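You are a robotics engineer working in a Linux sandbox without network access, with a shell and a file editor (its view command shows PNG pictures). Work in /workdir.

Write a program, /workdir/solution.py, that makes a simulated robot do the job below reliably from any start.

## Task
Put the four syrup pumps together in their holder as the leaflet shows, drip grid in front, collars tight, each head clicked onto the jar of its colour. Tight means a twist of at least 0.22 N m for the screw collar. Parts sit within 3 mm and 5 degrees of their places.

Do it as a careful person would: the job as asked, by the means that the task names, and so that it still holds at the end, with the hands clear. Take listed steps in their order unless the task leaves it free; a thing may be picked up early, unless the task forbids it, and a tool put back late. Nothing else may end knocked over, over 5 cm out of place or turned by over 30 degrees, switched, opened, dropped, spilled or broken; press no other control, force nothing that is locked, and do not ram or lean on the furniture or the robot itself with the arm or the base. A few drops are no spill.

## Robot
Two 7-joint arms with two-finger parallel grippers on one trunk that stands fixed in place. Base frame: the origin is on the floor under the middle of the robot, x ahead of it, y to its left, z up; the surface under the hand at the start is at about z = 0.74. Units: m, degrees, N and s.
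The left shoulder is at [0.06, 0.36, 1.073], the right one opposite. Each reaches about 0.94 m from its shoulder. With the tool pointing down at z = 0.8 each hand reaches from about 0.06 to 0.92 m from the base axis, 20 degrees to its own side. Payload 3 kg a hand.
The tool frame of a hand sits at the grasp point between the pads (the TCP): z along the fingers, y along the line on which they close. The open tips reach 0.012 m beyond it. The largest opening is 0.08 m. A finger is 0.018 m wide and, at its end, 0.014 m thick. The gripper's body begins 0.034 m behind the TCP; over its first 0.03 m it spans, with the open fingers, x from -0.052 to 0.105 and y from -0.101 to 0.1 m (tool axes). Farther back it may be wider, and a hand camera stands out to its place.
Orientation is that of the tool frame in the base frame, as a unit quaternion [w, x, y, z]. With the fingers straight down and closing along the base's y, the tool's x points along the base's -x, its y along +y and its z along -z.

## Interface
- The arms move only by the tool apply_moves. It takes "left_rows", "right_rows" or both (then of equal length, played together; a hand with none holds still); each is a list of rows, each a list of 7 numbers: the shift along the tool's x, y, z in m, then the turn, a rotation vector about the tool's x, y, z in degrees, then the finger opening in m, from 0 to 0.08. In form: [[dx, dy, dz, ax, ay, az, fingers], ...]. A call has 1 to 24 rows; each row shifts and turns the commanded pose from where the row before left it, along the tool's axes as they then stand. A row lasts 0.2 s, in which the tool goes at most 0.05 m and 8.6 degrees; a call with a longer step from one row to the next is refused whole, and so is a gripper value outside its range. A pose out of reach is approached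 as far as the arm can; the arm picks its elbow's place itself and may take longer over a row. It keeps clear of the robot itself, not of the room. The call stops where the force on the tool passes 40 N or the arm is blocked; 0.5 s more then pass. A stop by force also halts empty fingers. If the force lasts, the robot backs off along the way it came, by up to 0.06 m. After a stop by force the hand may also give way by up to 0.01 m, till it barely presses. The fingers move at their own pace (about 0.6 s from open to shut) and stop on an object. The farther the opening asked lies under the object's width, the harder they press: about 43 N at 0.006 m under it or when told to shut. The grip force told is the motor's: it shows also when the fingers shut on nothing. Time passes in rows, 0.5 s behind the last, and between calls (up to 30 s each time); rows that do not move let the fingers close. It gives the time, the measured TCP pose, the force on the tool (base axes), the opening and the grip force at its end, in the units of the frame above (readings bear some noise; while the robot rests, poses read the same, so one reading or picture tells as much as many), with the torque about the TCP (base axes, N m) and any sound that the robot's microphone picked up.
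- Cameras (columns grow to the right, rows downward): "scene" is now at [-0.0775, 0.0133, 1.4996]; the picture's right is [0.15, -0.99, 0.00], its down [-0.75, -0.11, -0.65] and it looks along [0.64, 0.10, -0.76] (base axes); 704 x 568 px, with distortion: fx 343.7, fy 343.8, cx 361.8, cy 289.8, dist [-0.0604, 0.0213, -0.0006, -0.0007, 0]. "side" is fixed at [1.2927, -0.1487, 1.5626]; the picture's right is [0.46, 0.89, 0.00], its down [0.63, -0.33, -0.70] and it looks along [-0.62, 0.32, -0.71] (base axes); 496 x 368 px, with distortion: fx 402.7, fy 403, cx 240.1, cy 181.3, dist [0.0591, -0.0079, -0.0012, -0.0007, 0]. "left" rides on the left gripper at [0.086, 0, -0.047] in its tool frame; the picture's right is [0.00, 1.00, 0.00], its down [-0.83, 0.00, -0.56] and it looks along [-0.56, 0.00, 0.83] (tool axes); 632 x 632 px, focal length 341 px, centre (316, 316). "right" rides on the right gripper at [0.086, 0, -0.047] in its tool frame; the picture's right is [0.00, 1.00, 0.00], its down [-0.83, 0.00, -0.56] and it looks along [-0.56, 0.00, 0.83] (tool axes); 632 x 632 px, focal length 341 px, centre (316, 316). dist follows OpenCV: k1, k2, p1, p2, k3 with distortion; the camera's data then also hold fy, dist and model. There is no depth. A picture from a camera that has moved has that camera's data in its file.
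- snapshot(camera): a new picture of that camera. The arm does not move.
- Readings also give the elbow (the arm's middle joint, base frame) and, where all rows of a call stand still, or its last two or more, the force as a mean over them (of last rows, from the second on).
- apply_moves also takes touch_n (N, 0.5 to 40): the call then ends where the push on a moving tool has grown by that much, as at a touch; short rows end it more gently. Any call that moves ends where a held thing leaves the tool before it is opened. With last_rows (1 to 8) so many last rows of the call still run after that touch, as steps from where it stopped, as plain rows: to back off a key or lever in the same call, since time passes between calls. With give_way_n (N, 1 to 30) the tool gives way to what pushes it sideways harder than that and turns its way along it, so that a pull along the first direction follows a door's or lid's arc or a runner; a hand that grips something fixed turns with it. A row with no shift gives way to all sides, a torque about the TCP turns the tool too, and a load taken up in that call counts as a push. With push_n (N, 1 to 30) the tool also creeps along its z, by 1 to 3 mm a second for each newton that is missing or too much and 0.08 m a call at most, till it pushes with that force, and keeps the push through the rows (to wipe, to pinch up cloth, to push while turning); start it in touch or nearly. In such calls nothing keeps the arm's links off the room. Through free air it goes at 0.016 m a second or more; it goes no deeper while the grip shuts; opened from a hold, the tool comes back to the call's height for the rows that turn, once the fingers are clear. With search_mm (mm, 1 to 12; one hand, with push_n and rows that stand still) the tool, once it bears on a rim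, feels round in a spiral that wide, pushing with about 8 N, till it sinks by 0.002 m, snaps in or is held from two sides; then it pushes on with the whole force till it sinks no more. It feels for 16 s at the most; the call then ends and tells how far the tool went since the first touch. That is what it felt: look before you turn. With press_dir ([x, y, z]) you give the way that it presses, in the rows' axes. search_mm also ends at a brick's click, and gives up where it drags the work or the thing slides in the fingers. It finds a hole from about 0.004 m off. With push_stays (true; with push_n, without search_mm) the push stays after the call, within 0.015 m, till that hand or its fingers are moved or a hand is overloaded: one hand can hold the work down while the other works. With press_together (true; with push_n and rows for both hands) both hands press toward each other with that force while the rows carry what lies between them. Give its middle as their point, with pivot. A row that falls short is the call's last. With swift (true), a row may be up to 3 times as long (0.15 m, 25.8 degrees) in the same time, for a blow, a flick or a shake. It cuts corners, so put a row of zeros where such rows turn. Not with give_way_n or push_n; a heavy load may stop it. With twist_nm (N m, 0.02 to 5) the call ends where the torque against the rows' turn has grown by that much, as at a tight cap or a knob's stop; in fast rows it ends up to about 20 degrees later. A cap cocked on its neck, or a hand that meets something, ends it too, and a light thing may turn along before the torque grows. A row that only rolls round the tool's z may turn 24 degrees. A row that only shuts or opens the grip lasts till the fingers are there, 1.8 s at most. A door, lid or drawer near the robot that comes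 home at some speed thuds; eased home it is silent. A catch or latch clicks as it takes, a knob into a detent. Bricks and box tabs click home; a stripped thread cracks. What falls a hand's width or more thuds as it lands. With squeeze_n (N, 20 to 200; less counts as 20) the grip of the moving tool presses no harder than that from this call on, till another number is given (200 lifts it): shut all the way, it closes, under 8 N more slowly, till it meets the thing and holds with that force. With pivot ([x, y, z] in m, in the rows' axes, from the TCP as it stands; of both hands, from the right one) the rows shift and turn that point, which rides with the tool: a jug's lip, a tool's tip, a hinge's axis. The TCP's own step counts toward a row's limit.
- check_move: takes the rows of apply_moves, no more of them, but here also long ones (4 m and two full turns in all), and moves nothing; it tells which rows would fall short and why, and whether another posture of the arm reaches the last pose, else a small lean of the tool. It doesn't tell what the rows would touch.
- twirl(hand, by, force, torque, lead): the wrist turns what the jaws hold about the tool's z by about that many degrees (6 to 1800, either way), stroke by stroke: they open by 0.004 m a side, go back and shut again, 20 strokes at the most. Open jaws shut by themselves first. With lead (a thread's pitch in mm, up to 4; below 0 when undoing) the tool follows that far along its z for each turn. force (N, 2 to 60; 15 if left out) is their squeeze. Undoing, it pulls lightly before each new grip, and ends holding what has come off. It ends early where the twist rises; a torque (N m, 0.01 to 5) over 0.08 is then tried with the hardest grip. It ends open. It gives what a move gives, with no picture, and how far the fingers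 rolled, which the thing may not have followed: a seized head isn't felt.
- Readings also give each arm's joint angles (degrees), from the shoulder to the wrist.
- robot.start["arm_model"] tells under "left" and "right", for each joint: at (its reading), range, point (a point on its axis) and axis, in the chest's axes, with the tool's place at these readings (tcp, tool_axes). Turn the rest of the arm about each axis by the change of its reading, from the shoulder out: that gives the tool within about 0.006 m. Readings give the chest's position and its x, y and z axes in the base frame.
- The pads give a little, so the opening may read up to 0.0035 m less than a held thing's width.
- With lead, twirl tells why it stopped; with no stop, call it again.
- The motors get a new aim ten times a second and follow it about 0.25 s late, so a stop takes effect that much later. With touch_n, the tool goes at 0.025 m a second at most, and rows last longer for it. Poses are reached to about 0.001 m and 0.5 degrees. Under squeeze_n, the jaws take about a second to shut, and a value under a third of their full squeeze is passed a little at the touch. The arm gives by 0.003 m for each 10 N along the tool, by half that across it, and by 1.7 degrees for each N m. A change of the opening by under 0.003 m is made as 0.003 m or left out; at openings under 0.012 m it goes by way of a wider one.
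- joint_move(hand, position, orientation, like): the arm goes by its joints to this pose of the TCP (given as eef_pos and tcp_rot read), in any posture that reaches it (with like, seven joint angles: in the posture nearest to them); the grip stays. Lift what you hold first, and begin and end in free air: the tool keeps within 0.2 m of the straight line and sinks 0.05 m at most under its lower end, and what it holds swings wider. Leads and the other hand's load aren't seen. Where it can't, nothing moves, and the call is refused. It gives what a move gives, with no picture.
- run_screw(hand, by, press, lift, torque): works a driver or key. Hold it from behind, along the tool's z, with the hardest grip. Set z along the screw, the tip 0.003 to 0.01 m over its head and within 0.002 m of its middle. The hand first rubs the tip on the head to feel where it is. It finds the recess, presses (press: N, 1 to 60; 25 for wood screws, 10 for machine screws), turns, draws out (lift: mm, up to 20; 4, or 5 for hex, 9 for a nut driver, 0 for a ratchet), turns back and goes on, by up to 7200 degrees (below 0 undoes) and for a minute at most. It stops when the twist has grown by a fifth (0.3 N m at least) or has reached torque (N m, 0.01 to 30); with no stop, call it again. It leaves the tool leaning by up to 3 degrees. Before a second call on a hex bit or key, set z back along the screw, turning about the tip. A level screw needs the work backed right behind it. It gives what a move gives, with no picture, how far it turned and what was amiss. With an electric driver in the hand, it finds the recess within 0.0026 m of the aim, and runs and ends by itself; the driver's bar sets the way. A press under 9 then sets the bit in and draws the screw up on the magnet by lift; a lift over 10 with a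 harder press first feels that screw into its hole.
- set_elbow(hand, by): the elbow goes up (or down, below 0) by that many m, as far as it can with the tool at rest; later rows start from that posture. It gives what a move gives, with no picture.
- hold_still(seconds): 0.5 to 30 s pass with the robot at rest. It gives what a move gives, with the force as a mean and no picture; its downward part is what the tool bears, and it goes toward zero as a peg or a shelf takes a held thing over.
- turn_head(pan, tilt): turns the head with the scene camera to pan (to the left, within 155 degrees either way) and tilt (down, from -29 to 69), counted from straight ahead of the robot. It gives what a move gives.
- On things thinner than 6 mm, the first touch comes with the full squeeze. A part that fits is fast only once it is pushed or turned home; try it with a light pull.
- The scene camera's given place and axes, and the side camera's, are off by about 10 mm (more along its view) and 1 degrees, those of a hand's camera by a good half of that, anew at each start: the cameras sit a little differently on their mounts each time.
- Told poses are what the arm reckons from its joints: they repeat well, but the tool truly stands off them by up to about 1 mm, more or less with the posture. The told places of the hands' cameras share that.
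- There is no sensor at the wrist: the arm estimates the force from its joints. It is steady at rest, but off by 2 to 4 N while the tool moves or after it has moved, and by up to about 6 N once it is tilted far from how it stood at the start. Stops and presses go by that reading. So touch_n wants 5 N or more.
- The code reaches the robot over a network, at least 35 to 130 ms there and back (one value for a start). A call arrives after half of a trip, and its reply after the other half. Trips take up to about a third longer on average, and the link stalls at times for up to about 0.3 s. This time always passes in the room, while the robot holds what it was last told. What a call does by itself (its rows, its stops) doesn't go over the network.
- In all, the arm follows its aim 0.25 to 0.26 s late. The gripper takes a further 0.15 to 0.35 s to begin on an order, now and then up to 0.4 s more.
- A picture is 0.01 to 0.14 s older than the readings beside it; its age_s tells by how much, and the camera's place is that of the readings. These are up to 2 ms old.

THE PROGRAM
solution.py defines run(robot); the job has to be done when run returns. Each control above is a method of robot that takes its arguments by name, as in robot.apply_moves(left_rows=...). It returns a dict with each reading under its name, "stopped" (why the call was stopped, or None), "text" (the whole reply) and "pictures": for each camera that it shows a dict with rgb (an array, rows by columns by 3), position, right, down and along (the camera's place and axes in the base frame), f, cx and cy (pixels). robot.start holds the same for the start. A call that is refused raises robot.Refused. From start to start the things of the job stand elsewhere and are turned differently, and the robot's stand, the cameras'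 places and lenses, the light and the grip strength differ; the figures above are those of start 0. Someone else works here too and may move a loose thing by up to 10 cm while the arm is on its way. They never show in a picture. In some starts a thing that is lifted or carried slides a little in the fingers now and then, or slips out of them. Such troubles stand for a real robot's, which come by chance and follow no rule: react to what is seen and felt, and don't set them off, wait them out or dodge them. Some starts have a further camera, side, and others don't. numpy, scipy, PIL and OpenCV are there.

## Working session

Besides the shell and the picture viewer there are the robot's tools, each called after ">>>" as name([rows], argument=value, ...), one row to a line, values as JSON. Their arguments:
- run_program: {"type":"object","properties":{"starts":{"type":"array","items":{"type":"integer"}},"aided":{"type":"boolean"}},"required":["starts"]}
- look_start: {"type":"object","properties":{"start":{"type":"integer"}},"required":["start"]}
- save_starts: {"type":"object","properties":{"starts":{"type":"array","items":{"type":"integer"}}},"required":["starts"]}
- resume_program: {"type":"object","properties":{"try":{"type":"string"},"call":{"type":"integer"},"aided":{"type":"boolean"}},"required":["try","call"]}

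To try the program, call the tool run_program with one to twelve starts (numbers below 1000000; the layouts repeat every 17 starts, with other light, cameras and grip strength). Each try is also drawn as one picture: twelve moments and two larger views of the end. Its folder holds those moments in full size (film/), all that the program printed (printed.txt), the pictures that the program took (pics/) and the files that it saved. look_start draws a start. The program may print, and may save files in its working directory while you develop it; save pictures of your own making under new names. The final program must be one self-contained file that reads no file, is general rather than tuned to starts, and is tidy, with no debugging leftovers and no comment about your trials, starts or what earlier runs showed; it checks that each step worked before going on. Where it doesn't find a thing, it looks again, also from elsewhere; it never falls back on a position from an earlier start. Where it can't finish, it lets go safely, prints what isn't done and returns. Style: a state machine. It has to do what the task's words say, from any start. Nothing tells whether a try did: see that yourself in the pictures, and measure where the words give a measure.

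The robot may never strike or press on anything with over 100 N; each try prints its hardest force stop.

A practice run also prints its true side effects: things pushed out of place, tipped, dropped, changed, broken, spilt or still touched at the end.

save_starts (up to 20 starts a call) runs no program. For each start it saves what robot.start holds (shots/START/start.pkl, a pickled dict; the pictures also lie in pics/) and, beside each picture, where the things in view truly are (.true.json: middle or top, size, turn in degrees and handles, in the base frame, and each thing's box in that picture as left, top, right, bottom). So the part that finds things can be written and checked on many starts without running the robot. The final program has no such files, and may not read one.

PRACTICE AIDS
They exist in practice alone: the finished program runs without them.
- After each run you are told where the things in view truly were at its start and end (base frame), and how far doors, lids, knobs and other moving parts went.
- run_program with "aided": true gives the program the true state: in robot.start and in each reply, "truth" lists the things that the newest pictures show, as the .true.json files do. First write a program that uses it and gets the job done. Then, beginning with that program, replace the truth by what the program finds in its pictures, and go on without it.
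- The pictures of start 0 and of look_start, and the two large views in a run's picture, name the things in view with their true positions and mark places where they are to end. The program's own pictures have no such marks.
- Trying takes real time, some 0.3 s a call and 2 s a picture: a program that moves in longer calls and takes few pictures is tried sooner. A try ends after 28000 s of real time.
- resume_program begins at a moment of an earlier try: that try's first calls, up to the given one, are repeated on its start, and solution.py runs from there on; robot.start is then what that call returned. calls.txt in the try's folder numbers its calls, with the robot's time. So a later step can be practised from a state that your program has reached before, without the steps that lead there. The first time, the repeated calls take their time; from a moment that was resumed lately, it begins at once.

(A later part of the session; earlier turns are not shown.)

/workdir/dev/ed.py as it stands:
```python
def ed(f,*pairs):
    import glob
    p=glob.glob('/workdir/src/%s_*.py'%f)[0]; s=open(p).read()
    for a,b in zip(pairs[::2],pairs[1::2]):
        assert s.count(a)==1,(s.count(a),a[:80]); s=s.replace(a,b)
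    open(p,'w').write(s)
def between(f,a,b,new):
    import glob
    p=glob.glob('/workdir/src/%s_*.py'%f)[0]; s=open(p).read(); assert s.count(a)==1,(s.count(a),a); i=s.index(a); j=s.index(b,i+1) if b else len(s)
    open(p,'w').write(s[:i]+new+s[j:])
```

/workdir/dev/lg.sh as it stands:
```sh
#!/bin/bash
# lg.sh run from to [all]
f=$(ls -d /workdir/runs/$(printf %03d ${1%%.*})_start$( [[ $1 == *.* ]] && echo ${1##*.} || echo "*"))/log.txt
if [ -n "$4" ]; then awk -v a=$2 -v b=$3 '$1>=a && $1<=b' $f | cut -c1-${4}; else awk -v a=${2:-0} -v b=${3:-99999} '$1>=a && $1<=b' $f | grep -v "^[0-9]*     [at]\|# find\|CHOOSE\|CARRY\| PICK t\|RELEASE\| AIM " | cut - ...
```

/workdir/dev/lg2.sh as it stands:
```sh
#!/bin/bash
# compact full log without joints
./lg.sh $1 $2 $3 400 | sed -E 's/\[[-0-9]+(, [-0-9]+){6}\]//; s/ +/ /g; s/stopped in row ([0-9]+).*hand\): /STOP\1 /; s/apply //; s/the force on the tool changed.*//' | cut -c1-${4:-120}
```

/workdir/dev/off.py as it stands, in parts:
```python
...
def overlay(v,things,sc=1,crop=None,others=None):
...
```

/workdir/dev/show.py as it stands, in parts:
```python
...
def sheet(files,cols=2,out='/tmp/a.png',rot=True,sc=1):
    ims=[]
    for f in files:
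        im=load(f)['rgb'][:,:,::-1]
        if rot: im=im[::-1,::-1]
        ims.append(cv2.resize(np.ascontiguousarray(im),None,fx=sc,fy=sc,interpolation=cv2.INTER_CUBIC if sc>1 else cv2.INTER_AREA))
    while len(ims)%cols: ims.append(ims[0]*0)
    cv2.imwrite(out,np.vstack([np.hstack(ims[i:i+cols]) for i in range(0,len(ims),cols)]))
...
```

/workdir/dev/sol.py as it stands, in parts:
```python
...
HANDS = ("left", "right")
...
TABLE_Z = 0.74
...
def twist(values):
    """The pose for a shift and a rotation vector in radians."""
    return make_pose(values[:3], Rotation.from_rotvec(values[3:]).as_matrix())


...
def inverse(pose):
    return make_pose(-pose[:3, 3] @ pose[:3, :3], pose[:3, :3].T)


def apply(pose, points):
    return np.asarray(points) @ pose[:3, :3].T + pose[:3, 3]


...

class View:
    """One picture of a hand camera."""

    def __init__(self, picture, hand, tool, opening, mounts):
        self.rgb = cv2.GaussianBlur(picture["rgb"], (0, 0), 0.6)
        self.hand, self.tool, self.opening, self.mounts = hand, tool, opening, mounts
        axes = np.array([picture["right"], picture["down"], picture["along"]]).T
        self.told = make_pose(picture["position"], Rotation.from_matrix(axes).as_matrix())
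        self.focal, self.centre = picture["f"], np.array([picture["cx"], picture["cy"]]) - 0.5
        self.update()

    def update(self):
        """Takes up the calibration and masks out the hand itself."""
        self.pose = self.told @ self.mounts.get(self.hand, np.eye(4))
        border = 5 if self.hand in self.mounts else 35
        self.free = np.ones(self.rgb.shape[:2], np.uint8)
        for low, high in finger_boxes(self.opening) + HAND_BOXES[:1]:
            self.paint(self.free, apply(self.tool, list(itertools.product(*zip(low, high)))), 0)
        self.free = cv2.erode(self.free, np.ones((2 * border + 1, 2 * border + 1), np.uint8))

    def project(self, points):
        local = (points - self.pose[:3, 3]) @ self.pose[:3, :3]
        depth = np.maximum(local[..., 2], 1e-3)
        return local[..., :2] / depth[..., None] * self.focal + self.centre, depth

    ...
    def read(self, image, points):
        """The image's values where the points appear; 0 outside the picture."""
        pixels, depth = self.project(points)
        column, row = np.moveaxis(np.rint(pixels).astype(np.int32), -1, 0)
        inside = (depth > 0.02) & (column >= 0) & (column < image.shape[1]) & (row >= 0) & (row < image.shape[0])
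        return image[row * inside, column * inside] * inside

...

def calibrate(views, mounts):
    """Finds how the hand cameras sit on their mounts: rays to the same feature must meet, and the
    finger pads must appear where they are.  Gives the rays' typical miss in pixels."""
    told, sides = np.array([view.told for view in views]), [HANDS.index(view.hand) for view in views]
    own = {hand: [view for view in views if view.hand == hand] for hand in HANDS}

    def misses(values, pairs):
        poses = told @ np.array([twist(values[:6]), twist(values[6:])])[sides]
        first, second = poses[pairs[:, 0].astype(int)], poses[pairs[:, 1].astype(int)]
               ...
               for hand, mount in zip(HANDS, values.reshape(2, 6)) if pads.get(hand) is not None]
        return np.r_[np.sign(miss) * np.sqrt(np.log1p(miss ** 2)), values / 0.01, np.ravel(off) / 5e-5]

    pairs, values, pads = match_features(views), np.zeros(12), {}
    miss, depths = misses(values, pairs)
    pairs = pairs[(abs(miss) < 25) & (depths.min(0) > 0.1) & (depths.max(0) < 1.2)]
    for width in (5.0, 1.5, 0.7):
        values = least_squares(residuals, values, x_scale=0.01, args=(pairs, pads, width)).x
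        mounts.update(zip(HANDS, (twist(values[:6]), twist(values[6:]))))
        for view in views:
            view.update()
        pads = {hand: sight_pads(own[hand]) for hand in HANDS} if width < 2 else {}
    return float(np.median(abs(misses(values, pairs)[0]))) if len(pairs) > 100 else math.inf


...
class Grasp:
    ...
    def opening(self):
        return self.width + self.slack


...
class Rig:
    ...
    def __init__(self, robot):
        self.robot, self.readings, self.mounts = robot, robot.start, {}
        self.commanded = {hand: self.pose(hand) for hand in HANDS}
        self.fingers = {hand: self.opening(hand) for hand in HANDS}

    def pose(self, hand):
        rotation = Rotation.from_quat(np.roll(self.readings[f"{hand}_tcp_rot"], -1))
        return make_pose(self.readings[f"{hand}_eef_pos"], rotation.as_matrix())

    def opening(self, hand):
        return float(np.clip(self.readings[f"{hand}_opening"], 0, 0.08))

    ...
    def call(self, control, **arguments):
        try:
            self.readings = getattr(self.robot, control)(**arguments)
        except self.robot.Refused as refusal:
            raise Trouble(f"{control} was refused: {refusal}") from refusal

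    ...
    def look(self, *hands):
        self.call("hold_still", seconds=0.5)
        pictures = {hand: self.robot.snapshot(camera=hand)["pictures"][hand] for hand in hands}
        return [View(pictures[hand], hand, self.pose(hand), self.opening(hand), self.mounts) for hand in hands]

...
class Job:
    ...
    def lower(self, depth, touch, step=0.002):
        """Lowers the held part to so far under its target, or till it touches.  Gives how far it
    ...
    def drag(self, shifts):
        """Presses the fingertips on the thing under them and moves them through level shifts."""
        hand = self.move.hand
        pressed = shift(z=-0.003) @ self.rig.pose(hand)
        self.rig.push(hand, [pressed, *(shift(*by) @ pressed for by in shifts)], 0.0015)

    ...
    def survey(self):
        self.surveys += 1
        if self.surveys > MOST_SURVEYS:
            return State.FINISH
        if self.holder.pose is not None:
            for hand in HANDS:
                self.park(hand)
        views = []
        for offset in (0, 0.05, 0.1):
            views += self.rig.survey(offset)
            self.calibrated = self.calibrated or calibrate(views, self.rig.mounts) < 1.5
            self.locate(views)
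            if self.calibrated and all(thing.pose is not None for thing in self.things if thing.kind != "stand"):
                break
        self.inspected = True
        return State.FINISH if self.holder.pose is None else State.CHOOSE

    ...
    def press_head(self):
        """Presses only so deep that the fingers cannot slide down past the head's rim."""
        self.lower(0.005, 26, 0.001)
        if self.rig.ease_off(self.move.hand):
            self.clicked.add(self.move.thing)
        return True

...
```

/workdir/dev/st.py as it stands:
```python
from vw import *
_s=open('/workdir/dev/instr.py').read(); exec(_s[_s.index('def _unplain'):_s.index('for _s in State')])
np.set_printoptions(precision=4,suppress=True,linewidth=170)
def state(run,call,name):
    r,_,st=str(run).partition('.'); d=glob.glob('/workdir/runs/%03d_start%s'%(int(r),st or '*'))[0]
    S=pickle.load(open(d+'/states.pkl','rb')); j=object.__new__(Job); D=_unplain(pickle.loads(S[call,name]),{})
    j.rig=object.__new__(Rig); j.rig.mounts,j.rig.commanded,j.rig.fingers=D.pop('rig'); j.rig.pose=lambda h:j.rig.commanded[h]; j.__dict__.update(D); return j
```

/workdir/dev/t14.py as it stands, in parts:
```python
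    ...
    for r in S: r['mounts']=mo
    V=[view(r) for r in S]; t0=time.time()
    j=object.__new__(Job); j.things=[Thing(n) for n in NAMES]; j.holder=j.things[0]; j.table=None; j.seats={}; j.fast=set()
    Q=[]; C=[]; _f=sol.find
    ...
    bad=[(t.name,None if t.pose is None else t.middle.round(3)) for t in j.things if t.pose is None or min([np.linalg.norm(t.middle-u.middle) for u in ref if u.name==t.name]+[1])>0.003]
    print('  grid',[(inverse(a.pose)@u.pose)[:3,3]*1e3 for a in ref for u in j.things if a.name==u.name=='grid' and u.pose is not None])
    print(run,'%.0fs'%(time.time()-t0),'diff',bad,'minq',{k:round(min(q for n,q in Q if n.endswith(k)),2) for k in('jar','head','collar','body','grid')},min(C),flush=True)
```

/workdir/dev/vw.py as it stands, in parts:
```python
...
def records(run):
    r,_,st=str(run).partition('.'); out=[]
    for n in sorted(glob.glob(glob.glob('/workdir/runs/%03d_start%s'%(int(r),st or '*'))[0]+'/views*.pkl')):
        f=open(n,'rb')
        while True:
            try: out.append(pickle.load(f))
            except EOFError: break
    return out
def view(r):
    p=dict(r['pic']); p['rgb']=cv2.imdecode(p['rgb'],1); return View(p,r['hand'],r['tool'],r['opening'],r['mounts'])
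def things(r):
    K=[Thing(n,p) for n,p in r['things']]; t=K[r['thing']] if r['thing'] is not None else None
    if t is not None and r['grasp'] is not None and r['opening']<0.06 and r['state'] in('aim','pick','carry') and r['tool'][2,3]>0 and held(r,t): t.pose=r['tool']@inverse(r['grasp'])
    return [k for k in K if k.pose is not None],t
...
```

View /tmp/a.png

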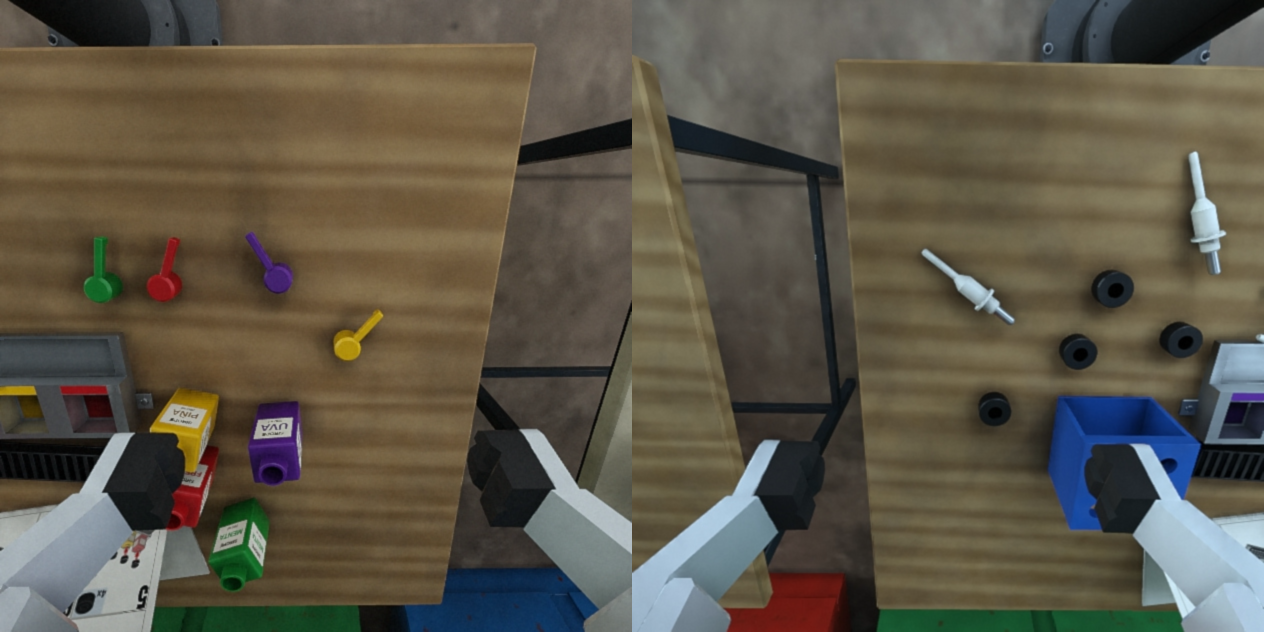

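```bash
cd /workdir/dev; grep -n "mounts" instr.py smoke.py | cut -c1-220; python - <<'E'
from ed import *
ed('b','''class View:
    """One picture of a hand camera."""

    def __init__(self, picture, hand, tool, opening, mounts):
        self.rgb = cv2.GaussianBlur(picture["rgb"], (0, 0), 0.6)
        self.hand, self.tool, self.opening, self.mounts = hand, tool, opening, mounts
''','''class View:
    """One picture of a hand camera.  cameras gives the mount and the colour gains of the calibrated ones."""

    def __init__(self, picture, hand, tool, opening, cameras):
        self.raw = cv2.GaussianBlur(picture["rgb"], (0, 0), 0.6)
        self.hand, self.tool, self.opening, self.cameras = hand, tool, opening, cameras
''','''        self.pose = self.told @ self.mounts.get(self.hand, np.eye(4))
        border = 5 if self.hand in self.mounts else 35
''','''        mount, gains = self.cameras.get(self.hand, (np.eye(4), np.ones(3)))
        self.pose, self.rgb = self.told @ mount, cv2.transform(self.raw, np.diag(gains))
        border = 5 if self.hand in self.cameras else 35
''')
ed('c','def calibrate(views, mounts):','''def balance(views):
    """The gains that take a camera's colour cast out, told from the table, most of which is bare."""
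    spots = np.array(list(itertools.product(np.arange(0.34, 0.52, 0.01), np.arange(-0.5, 0.5, 0.01), [TABLE_Z])))
    seen = np.vstack([np.c_[tuple(view.read(plane, spots) for plane in cv2.split(view.raw))]
                      [view.read(view.free, spots) > 0] for view in views]) + 0.5
    return WOOD / np.median(seen / seen[:, 1:2], axis=0)


def calibrate(views, cameras):''',
'''        mounts.update(zip(HANDS, (twist(values[:6]), twist(values[6:]))))
''','''        cameras.update({hand: (twist(mount), balance(own[hand])) for hand, mount in zip(HANDS, values.reshape(2, 6))})
''','''calibration

''','''calibration

WOOD = np.array([1.283, 1, 0.707])  # the table's red, green and blue in white light


''')
ed('f','self.readings, self.mounts =','self.readings, self.cameras =','self.opening(hand), self.mounts)','self.opening(hand), self.cameras)')
ed('g','self.rig.mounts','self.rig.cameras')
E
sed -i 's/\.mounts/.cameras/g' instr.py st.py; python - <<'E'
s=open('/workdir/dev/vw.py').read()
s=s.replace("r['opening'],r['mounts'])","r['opening'],{h:m if isinstance(m,tuple) else (m,np.ones(3)) for h,m in r['mounts'].items()})")
open('/workdir/dev/vw.py','w').write(s)
s=open('/workdir/dev/t14.py').read()
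s=s.replace("t0=time.time()\n","t0=time.time(); cams={h:(V[0].cameras[h][0],balance([v for v in V if v.hand==h])) for h in HANDS}\n    for v in V: v.cameras=cams; v.update()\n")
s=s.replace("    print('  grid'","    if 0: print('  grid'").replace("'diff',bad","'diff',bad[:4],len(bad),sum(t.pose is None for t in j.things)")
open('/workdir/dev/t14.py','w').write(s)
E
grep -n "RESUME" instr.py | cut -c1-250; python t14.py 43.70 43.44 32.20 43.58 43.68 42.46
```

```text
instr.py:18:                _pk.dump(dict(call=_Dev.calls,state=_Dev.state,hand=h,pic=p,tool=j.rig.pose(h),opening=j.rig.opening(h),truth=r.get('truth'),mounts=dict(j.rig.mounts),
instr.py:51:        d={k:v for k,v in s.__dict__.items() if k!='rig' and not callable(v)}; d['rig']=(s.rig.mounts,s.rig.commanded,s.rig.fingers)
instr.py:88:        mounts,cmd,fing=d.pop('rig'); j.__dict__.update({"replans":0,**d}); j.rig=Rig(robot); j.rig.mounts,j.rig.commanded,j.rig.fingers=mounts,cmd,fing
82:STOP=None; RESUME=None; HOOK=None
85:    if RESUME:
86:        _Dev.calls,first,blob=RESUME; j=_Dev.job=object.__new__(Job); d=_unplain(_pk.loads(_zl.decompress(_b64.b64decode(blob))),{})Traceback (most recent call last):
  File "/workdir/dev/t14.py", line 13, in <module>
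    ref=[Thing(n,p) for n,p in [r for r in R if r['call']>37 and r['state']!='survey'][0]['things'] if p is not None]
                               ~~~~~~~~~~~~~~~~~~~~~~~~~~~~~~~~~~~~~~~~~~~~~~~~~~~~~~~^^^
IndexError: list index out of range
```

```bash
cd /workdir/dev; sed -n '598,608p' ../runs/043_start44/log.txt | cut -c1-260; sed -n '105,112p' ../runs/043_start69/log.txt | cut -c1-100; cat > h9.py <<'E'
import glob,re,sys
for d in sorted(glob.glob('/workdir/runs/0[345]*_start*')):
    if int(d.split('/')[-1][:3]) not in [int(a) for a in sys.argv[1:]]: continue
    L=open(d+'/log.txt').read().split('\n'); out=[]
    for i,l in enumerate(L):
        if ' FIT ' in l and 'head' in l:
            seq=[]
            for m in L[i+1:i+14]:
                if 'RELEASE' in m or 'AIM' in m or 'TROUBLE' in m: break
                g=re.findall(r'\[([^\]]*)\]',m)
                if len(g)>=2 and '#' not in m: seq.append((float(g[0].split(',')[2]),float(g[1].split(',')[2]),'heard' in m))
            if len(seq)>2: out.append(' '.join('%.0f/%.0f%s'%((z-0.88)*1e3,f,'*'*h) for z,f,h in [seq[1]]+seq[2::2]))
    print(d.split('/')[-1],' | '.join(out))
E
python h9.py 43
```

```text
525     apply l 13  [0.6545, 0.1942, 0.9808] [0.3, -1.0, -0.3] 0.0 [-10, 19, 27, 109, -9, 54, -68]
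526     apply l 13  [0.6541, 0.1944, 0.9901] [-0.4, -0.5, -0.4] 0.0 [-20, 21, 39, 109, -15, 56, -154]
527     apply l 14 T8 [0.6547, 0.1939, 0.9355] [-0.6, -1.0, 1.0] 0.0 [-20, 26, 38, 111, -20, 50, -151]
528     apply l 19 T6 [0.6546, 0.1942, 0.9252] [-0.6, -0.2, 0.7] 0.0 [-19, 27, 38, 111, -21, 49, -151] stopped in row 18 (left hand): the force on the tool changed by as much as was asked; the 
529     apply l 10  [0.6558, 0.194, 0.92] [-5.4, 1.5, 29.7] 0.0 [-19, 28, 37, 111, -22, 48, -150] heard: snap
530     apply l 2  [0.656, 0.194, 0.9198] [0.7, -0.7, 16.2] 0.0 [-19, 28, 37, 111, -22, 48, -150]
531     apply l 9  [0.655, 0.1938, 0.9818] [-0.3, -0.4, -1.0] 0.0 [-21, 22, 40, 109, -17, 55, -153]
532     apply l 3  [0.6561, 0.1938, 0.9902] [0.0, -0.3, -1.3] 0.0 [-22, 21, 40, 109, -17, 56, -154]
534   # sits yellow head q0.80 n130 [-0.  -0.2  0.7] [-0.3  0.1  0.5] 
534 CHOOSE t1341
534   plan PICK left purple head [0.605 0.524 0.757] lean0 c0.0 [ 0.  0. 17.] skew0 purple c0.3 cpu0
108     apply r 16  [0.6369, -0.0017, 0.8873] [0.1, 1.1, 0.3] 0.0398 [14, 37, 22, 96, -17, 50, 42]
109     apply r 24 T8 [0.6347, 0.0016, 0.7915] [-0.5, 2.4, 0.8] 0.0398 [16, 46, 18, 95, -20, 41, 44]
110     apply r 20 T6 [0.6348, 0.0014, 0.78] [-0.1, 1.9, 0.6] 0.0398 [15, 48, 19, 94, -22, 41, 44] s
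111     apply r 24  [0.6432, -0.0012, 0.7796] [-5.4, 2.5, 6.4] 0.0398 [15, 49, 19, 92, -21, 42, 44]
112     apply r 24  [0.6397, 0.0055, 0.7755] [0.1, 1.9, 0.3] 0.0398 [16, 50, 19, 92, -21, 42, 44] st
112 !!! TROUBLE the hand was stopped: stopped in row 15 (right hand): the force on the tool passed i
112 RECOVER t234 right grid
113     apply r 1  [0.6397, 0.0054, 0.7754] [0.1, 1.9, 0.5] 0.0476 [16, 50, 19, 92, -21, 42, 44]
043_start44 23/1 21/15 | 26/0 22/17 | 25/0 22/16 | 24/1 22/17
043_start56 24/-0 22/15 | 26/0 22/16 | 23/0 21/15 | 25/-2 21/17
043_start57 25/-1 22/13 | 25/1 21/16 | 27/2 22/19 | 25/3 22/18
043_start58 23/-2 21/11 | 26/0 23/13 | 27/-2 24/17 | 24/-2 22/13
043_start59 25/-1 22/15 | 24/1 21/15 | 25/-1 21/16 | 25/0 22/14
043_start63 25/3 21/19 | 24/4 22/20 | 24/2 21/17 | 24/3 23/18
043_start65 23/1 19/15 | 26/1 22/17 | 24/2 21/15 | 25/2 20/18
043_start66 25/0 21/15 | 25/2 22/15 | 24/-1 21/16 | 24/1 23/14
043_start67 26/0 22/15 | 25/0 21/18 | 25/1 21/19 | 25/-0 21/16
043_start68 24/-1 21/12 | 25/2 22/14 | 22/0 21/12 | 23/2 22/14
043_start69 22/1 20/14 | 25/1 22/14 | 24/-2 21/14 | 26/-1 24/13
043_start70 
```

```bash
cd /workdir/dev; python - <<'E'
from ed import *
ed('g','self.lower(0.005, 26, 0.001)','self.lower(0.01, 26, 0.001)','for by in shifts)], 0.0015)','for by in shifts)], 0.0015, touch_n=20)')
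s=open('t14.py').read().replace("r['state']!='survey'][0]","r['state']!='survey' or r is R[-1]][0]"); open('t14.py','w').write(s)
E
python t14.py 43.70 43.44 32.20 & python t14.py 43.58 43.68 42.46; wait; for s in 56 67 69 59; do ./lg.sh 43.$s | grep "TROUBLE" | cut -c1-90; echo; done
```

```text
43.58 72s diff [] 0 0 minq {'jar': 0.63, 'head': 0.84, 'collar': 0.9, 'body': 0.82, 'grid': 0.87} (847, 'yellow head')
43.70 97s diff [('leaflet', array([0.923, 0.067, 0.871])), ('stand', array([ 0.705, -0.261,  0.789])), ('grid', array([0.749, 0.044, 0.75 ])), ('collar', array([ 0.656, -0.415,  0.75 ]))] 10 0 minq {'jar': 0.56, 'head': 0.86, 'collar': 0.88, 'body': 0.77, 'grid': 0.78} (844, 'purple head')
43.68 91s diff [] 0 0 minq {'jar': 0.6, 'head': 0.83, 'collar': 0.94, 'body': 0.77, 'grid': 0.76} (699, 'yellow head')
43.44 86s diff [] 0 0 minq {'jar': 0.7, 'head': 0.86, 'collar': 0.85, 'body': 0.77, 'grid': 0.73} (769, 'yellow head')
42.46 109s diff [] 0 0 minq {'jar': 0.66, 'head': 0.79, 'collar': 0.86, 'body': 0.76, 'grid': 0.74} (689, 'yellow head')
32.20 120s diff [] 0 0 minq {'jar': 0.59, 'head': 0.88, 'collar': 0.88, 'body': 0.75, 'grid': 0.8} (873, 'yellow head')
99 !!! TROUBLE the hand was stopped: stopped in row 8 (left hand): the held thing left the
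231 !!! TROUBLE the hand was stopped: stopped in row 22 (right hand): the force on the too
447 !!! TROUBLE the hand was stopped: stopped in row 4 (right hand): the held thing left t
594 !!! TROUBLE the collar does not go home
717 !!! TROUBLE the hand was stopped: stopped in row 4 (right hand): the held thing left t
804 !!! TROUBLE the collar cannot be brought there as it is held

72 !!! TROUBLE the hand was stopped: stopped in row 5 (right hand): the held thing left th
142 !!! TROUBLE the hand was stopped: stopped in row 6 (right hand): the held thing left t
197 !!! TROUBLE the grid is not seen between the fingers
289 !!! TROUBLE the hand was stopped: stopped in row 4 (left hand): the held thing left th
361 !!! TROUBLE the green jar is no longer where it was
755 !!! TROUBLE the hand was stopped: stopped in row 5 (right hand): the held thing left t

112 !!! TROUBLE the hand was stopped: stopped in row 15 (right hand): the force on the too
252 !!! TROUBLE the hand was stopped: stopped in row 1 (left hand): the held thing left th
419 !!! TROUBLE the hand was stopped: stopped in row 13 (left hand): the held thing left t

147 !!! TROUBLE the yellow jar is no longer where it was
324 !!! TROUBLE the body is no longer where it was
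421 !!! TROUBLE the body is no longer where it was
```

```bash
cd /workdir/dev; ./lg2.sh 43.56 545 594 110 | grep -v "AIM\|FIT" | tail -42 | awk 'NR<=22 || /STOP/'; echo; ./lg2.sh 43.56 795 804 110 | grep "#\|plan"; echo; ./lg2.sh 43.67 183 197 110 | grep "#\|plan"; ./lg2.sh 43.69 420 465 120 | grep "jar"; python vw.py 43.56 558 565 572 c; cp /tmp/a.png /tmp/b.png; python vw.py 43.67 192 197; python -c "
import cv2,numpy as np
a,b=cv2.imread('/tmp/a.png'),cv2.imread('/tmp/b.png'); a=cv2.resize(a[:,:960],(800,400)); cv2.imwrite('/tmp/a.png',np.hstack([b[:,:800],a]))"
```

```text
561 # check_load collar q0.91 n107 [ 0.6 0.5 -0.4] [ 1.1 -1.6 0. ] 
561 # aim body q1.00 n51 [-0.3 -0.7 0. ] [0. 0. 0.] 
562 l 19 T6 [0.6552, 0.0159, 0.8782] [-0.4, 1.0, 0.1] 0.0426 
563 l 13 T7 [0.6543, 0.0168, 0.8712] [1.3, 1.1, 0.3] 0.0426 STOP9 
564 l 8 [0.654, 0.0176, 0.9331] [0.3, -0.2, -1.5] 0.0426 
565 l 2 [0.6537, 0.0173, 0.9329] [0.2, 0.3, -0.7] 0.0426 
567 # check_load collar q0.91 n107 [-0.2 -0.1 -0.2] [ 0.1 -0.1 0. ] 
567 # check_load collar q0.93 n107 [ 0.1 0.1 -0.5] [ 0.4 -0.7 0. ] 
567 # aim body q1.00 n51 [-0.6 -0.7 0. ] [0. 0. 0.] 
568 l 19 T6 [0.6548, 0.0174, 0.8787] [-0.1, 0.6, 0.8] 0.0426 
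569 l 13 T7 [0.6551, 0.0166, 0.8704] [1.0, 1.5, 0.2] 0.0426 STOP10 
570 l 8 [0.6549, 0.0174, 0.9336] [-0.2, 0.5, -0.8] 0.0426 
571 l 2 [0.6535, 0.017, 0.9333] [1.1, 1.0, -1.5] 0.0426 
573 # check_load collar q0.91 n107 [0.4 0.2 0.2] [ 0.2 -0.3 -0. ] 
573 # check_load collar q0.89 n107 [0.6 0.3 0. ] [ 0.3 -0.6 -0. ] 
573 # aim body q0.98 n51 [ 0.3 -0.7 0. ] [0. 0. 0.] 
574 l 20 T6 [0.6539, 0.016, 0.8785] [0.6, 0.5, 0.2] 0.0426 
575 l 13 T7 [0.6543, 0.0157, 0.8735] [0.8, 0.5, -0.6] 0.0426 STOP8 
576 l 8 [0.6543, 0.0163, 0.9329] [0.6, 0.0, -0.4] 0.0426 
577 l 2 [0.6538, 0.0167, 0.9327] [-0.5, 1.3, 0.2] 0.0426 
579 # check_load collar q0.88 n107 [ 0. -0. 0.3] [ 0.8 -1.5 0. ] 
579 # check_load collar q0.89 n107 [ 0.2 0. -0. ] [ 1.9 -3.3 -0. ] 
581 l 14 T7 [0.6542, 0.018, 0.8736] [0.6, 0.6, 1.2] 0.0426 STOP9 
587 l 13 T7 [0.6554, 0.0156, 0.8741] [0.4, 0.8, 0.9] 0.0426 STOP7 
593 l 14 T7 [0.6567, 0.0171, 0.8739] [0.2, 0.7, -0.4] 0.0426 STOP9 

796 # sight collar q0.90 n112 [-0.3 -0.6 0. ] [0. 0. 0.] 
799 # sight collar q0.00 n0 [0. 0. 0.] [0. 0. 0.] 
799 # sight collar q0.00 n0 [0. 0. 0.] [0. 0. 0.] 
804 # check_load collar q0.89 n66 [-0.1 -0.9 0.5] [-0.9 0.1 -0. ] 
804 # check_load collar q0.90 n66 [-0.1 -1.1 0.5] [-0.1 0.1 -0. ] 

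183 # find grid [(0.89, 0.754, -0.072, 0.74, 0)]
183 plan PICK right grid [ 0.754 -0.072 0.762] lean10 c2.7 [ 0. 0. 22.] skew0 tray c3.7 cpu3
188 # sight grid q0.76 n93 [0.3 0.2 0. ] [ 0. 0. -0.] 
188 # sight grid q0.76 n93 [-0. 0.3 -0. ] [0. 0. 0.] 
192 # sight grid q0.43 n89 [ 0.5 0.1 -0. ] [ 0. 0. -0.2] 
192 # sight grid q0.42 n89 [ 0.1 0.1 -0. ] [0. 0. 0.] 
197 # check_load grid q0.01 n57 [ 0. -0. 0.] [-0.1 -0. -0. ] 
197 # check_load grid q0.19 n71 [-0.1 -0.9 0.7] [-4.3 0. -0.8] 
461 # sits yellow jar q0.62 n1129 [ 0.2 0.1 -0.6] [-0. 0.9 0.7] 
461 # sits purple jar q0.64 n1316 [-0.6 0.3 -0.6] [-0.1 0.8 -0.4] 
461 # sits green jar q0.64 n1125 [-2.6 1.6 -0.7] [0. 3.6 0.6] 
461 # find green jar [(0.51, 0.704, -0.044, 0.74, 0)]Traceback (most recent call last):
  File "/workdir/dev/vw.py", line 20, in <module>
    r=R[c]; v=view(r); K,t=things(r)
      ~^^^
KeyError: 558
Traceback (most recent call last):
  File "<string>", line 3, in <module>
    a,b=cv2.imread('/tmp/a.png'),cv2.imread('/tmp/b.png'); a=cv2.resize(a[:,:960],(800,400)); cv2.imwrite('/tmp/a.png',np.hstack([b[:,:800],a]))
                                                                                                                       ~~~~~~~~~^^^^^^^^^^^^^^^
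ValueError: all the input array dimensions except for the concatenation axis must match exactly, but along dimension 0, the array at index 0 has size 632 and the array at index 1 has size 400
```

```bash
cd /workdir/dev; cat > mv.py <<'E'
# mv.py run:call[c][r] ...
from vw import *
ims=[]
for a in sys.argv[1:]:
    run,c=a.split(':'); r={r['call']:r for r in records(run)}[int(c.strip('crg'))]; v=view(r); K,t=things(r); K=[] if 'r' in c else K
    im=overlay(v,K,2,(t.middle,200)) if 'c' in c else cv2.resize(overlay(v,K),(400,400),interpolation=cv2.INTER_AREA)
    if 'g' in c: im=(255*(im/255)**0.55).astype(np.uint8)
    im=np.ascontiguousarray(im); cv2.putText(im,a,(4,18),0,.6,(255,255,0),2); ims.append(im)
sheet(ims,min(4,len(ims)))
E
python mv.py 43.56:579c 43.56:799 43.67:192g 43.67:197g; ./lg2.sh 43.67 193 206 110
```

```text
193 r 8 T8 [0.7559, -0.0707, 0.7627] [0.2, -0.2, 0.5] 0.0636 
194 r 1 [0.7559, -0.0707, 0.7627] [-0.1, -0.2, 0.6] 0.0507 
195 r 5 [0.7502, -0.0709, 0.7922] [-0.9, 0.2, -1.4] 0.0507 
197 # check_load grid q0.01 n57 [ 0. -0. 0.] [-0.1 -0. -0. ] 
197 # check_load grid q0.19 n71 [-0.1 -0.9 0.7] [-4.3 0. -0.8] 
197 !!! TROUBLE the grid is not seen between the fingers
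197 RECOVER t331 right grid
198 r 1 [0.7504, -0.0708, 0.7926] [-1.2, 0.3, -1.4] 0.0507 
199 r 5 [0.7508, -0.0708, 0.8231] [-0.7, 0.4, -3.3] 0.0507 
200 r 4 [0.7509, -0.071, 0.8881] [-0.9, -0.6, -1.3] 0.0507 
201 r 17 [0.5192, 0.3199, 0.8869] [-2.4, 0.7, -1.4] 0.0501 
202 set_e r 0 [0.5191, 0.3199, 0.8866] [-0.7, 0.3, -2.1] 0.0501 
203 r 5 [0.5193, 0.3204, 0.7875] [-0.8, 0.0, -2.2] 0.0501 
204 r 15 T6 [0.5214, 0.3204, 0.765] [-0.8, 0.0, -0.8] 0.0501 STOP15 
205 r 1 [0.5204, 0.3204, 0.7653] [-0.5, 0.3, -1.2] 0.0641 
206 r 15 [0.5206, 0.3147, 0.8901] [-0.7, -0.4, -1.0] 0.0641 
206 SURVEY t350
```

View /tmp/a.png

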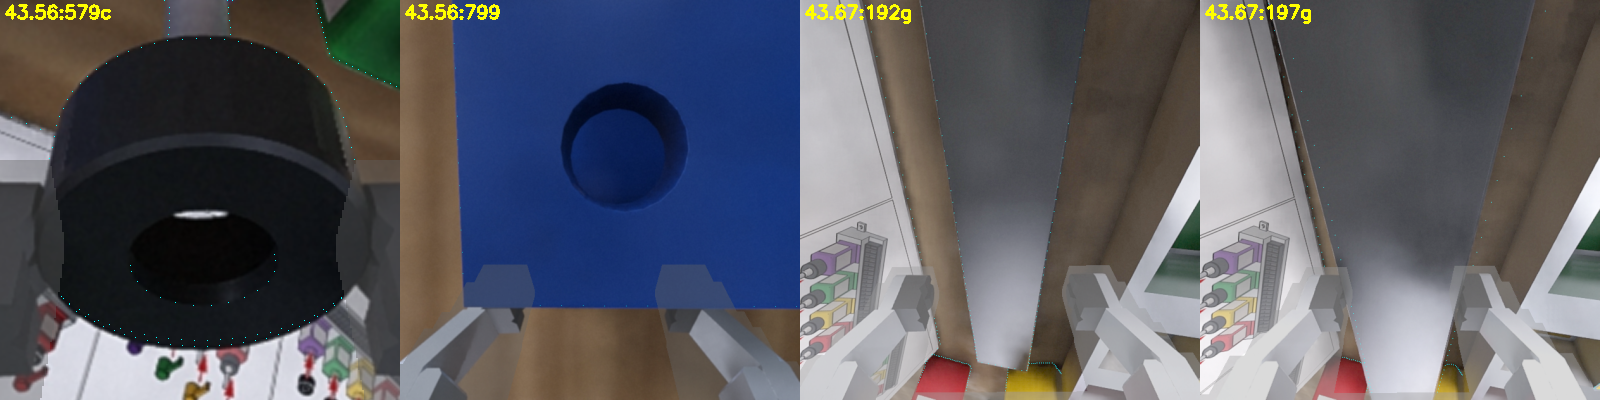

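```bash
cd /workdir/dev; ls ../runs/043_start67/film | tail -4; cat > ends.py <<'E'
# last look of each try of a run, round the holder
from vw import *
ims=[]
for d in sorted(glob.glob('/workdir/runs/%03d_start*'%int(sys.argv[1]))):
    run='%s.%s'%(sys.argv[1],d.split('start')[-1]); R=records(run)[-18:]; H=R[-1]['things'][0][1]; pt=apply(H,np.array((0.04,0,0.08)))
    V=[view(r) for r in R]; v=min(V,key=lambda v:np.linalg.norm(v.project(pt)[0]-(316,250))-900*min(0.15,apply(inverse(H),v.pose[:3,3])[0]))
    im=np.ascontiguousarray(overlay(v,[],1,(pt,190))); cv2.putText(im,run,(4,18),0,.6,(255,255,0),2); ims.append((255*(im/255)**0.7).astype(np.uint8))
sheet(ims,4)
E
python ends.py 43
```

```text
08_1081s.png
09_1337s.png
10_1587s.png
11_1955s.png
```

View /tmp/a.png

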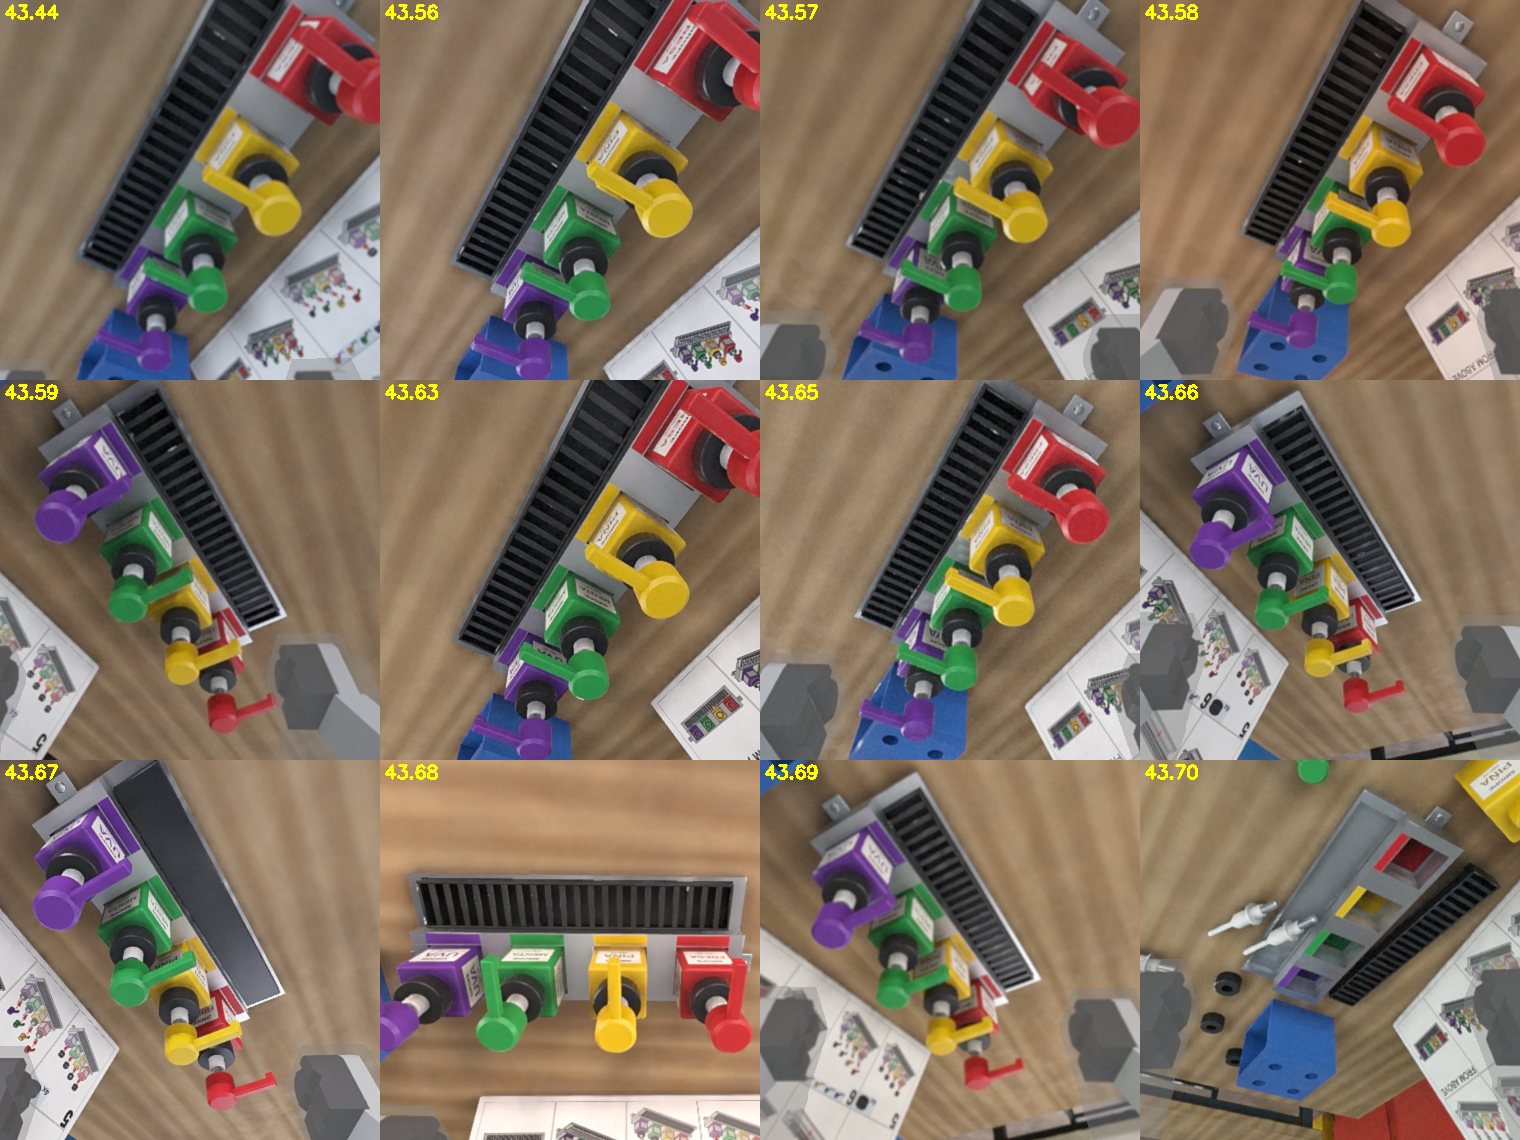

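```bash
cd /workdir/dev; ls; wc -l ../src/*.py; cat mk.py | head -80
```

```text
ba.py
base.py
c1.py
data.py
e1.py
e10.py
e2.py
e3.py
e4.py
e5.py
e6.py
e7.py
e8.py
e9.py
ed.py
ends.py
g1.py
g2.py
g3.py
g4.py
g5.py
g6.py
h9.py
instr.py
j1.py
k1.py
k2.py
lg.sh
lg2.sh
meas.py
mk.py
mv.py
off.py
p1.py
p2.py
p3.py
p4.py
p5.py
p6.py
p7.py
p8.py
q.py
q1.py
q2.py
q3.py
q4.py
q5.py
show.py
smoke.py
sol.py
src_before_tidy
src_run039
src_run042
st.py
t1.py
t10.py
t11.py
t12.py
t13.py
t14.py
t2.py
t3.py
t4.py
t5.py
t6.py
t7.py
t8.py
t9.py
top.py
unused.py
vw.py
w1.py
w2.py
x1.py
x2.py
x3.py
xd.py
xh.py
xh2.py
xj.py
   284 ../src/a_geometry.py
   200 ../src/b_vision.py
    72 ../src/c_calib.py
   311 ../src/d_search.py
   508 ../src/e_plan.py
   164 ../src/f_rig.py
   637 ../src/g_job.py
  2176 total
# mk.py [clean] | [run call state] [extra.py]
import sys,glob,pickle,base64,zlib
src=''.join(open(f).read() for f in sorted(glob.glob('/workdir/src/?_*.py'))); a=sys.argv[1:]
if a[:1]!=['clean']:
    src+=open('/workdir/dev/instr.py').read()
    if a and a[0][0].isdigit():
        r,_,st=a[0].partition('.'); d=glob.glob('/workdir/runs/%03d_start%s'%(int(r),st or '*'))[0]; S=pickle.load(open(d+'/states.pkl','rb'))
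        src+='RESUME=(%d,%r,%r)\n'%(int(a[1]),a[2],base64.b64encode(zlib.compress(S[int(a[1]),a[2]])).decode()); a=a[3:]; print(d)
    for f in a: src+=open(f).read() if f.endswith('.py') else f+'\n'
open('/workdir/solution.py','w').write(src); compile(src,'s','exec')
```

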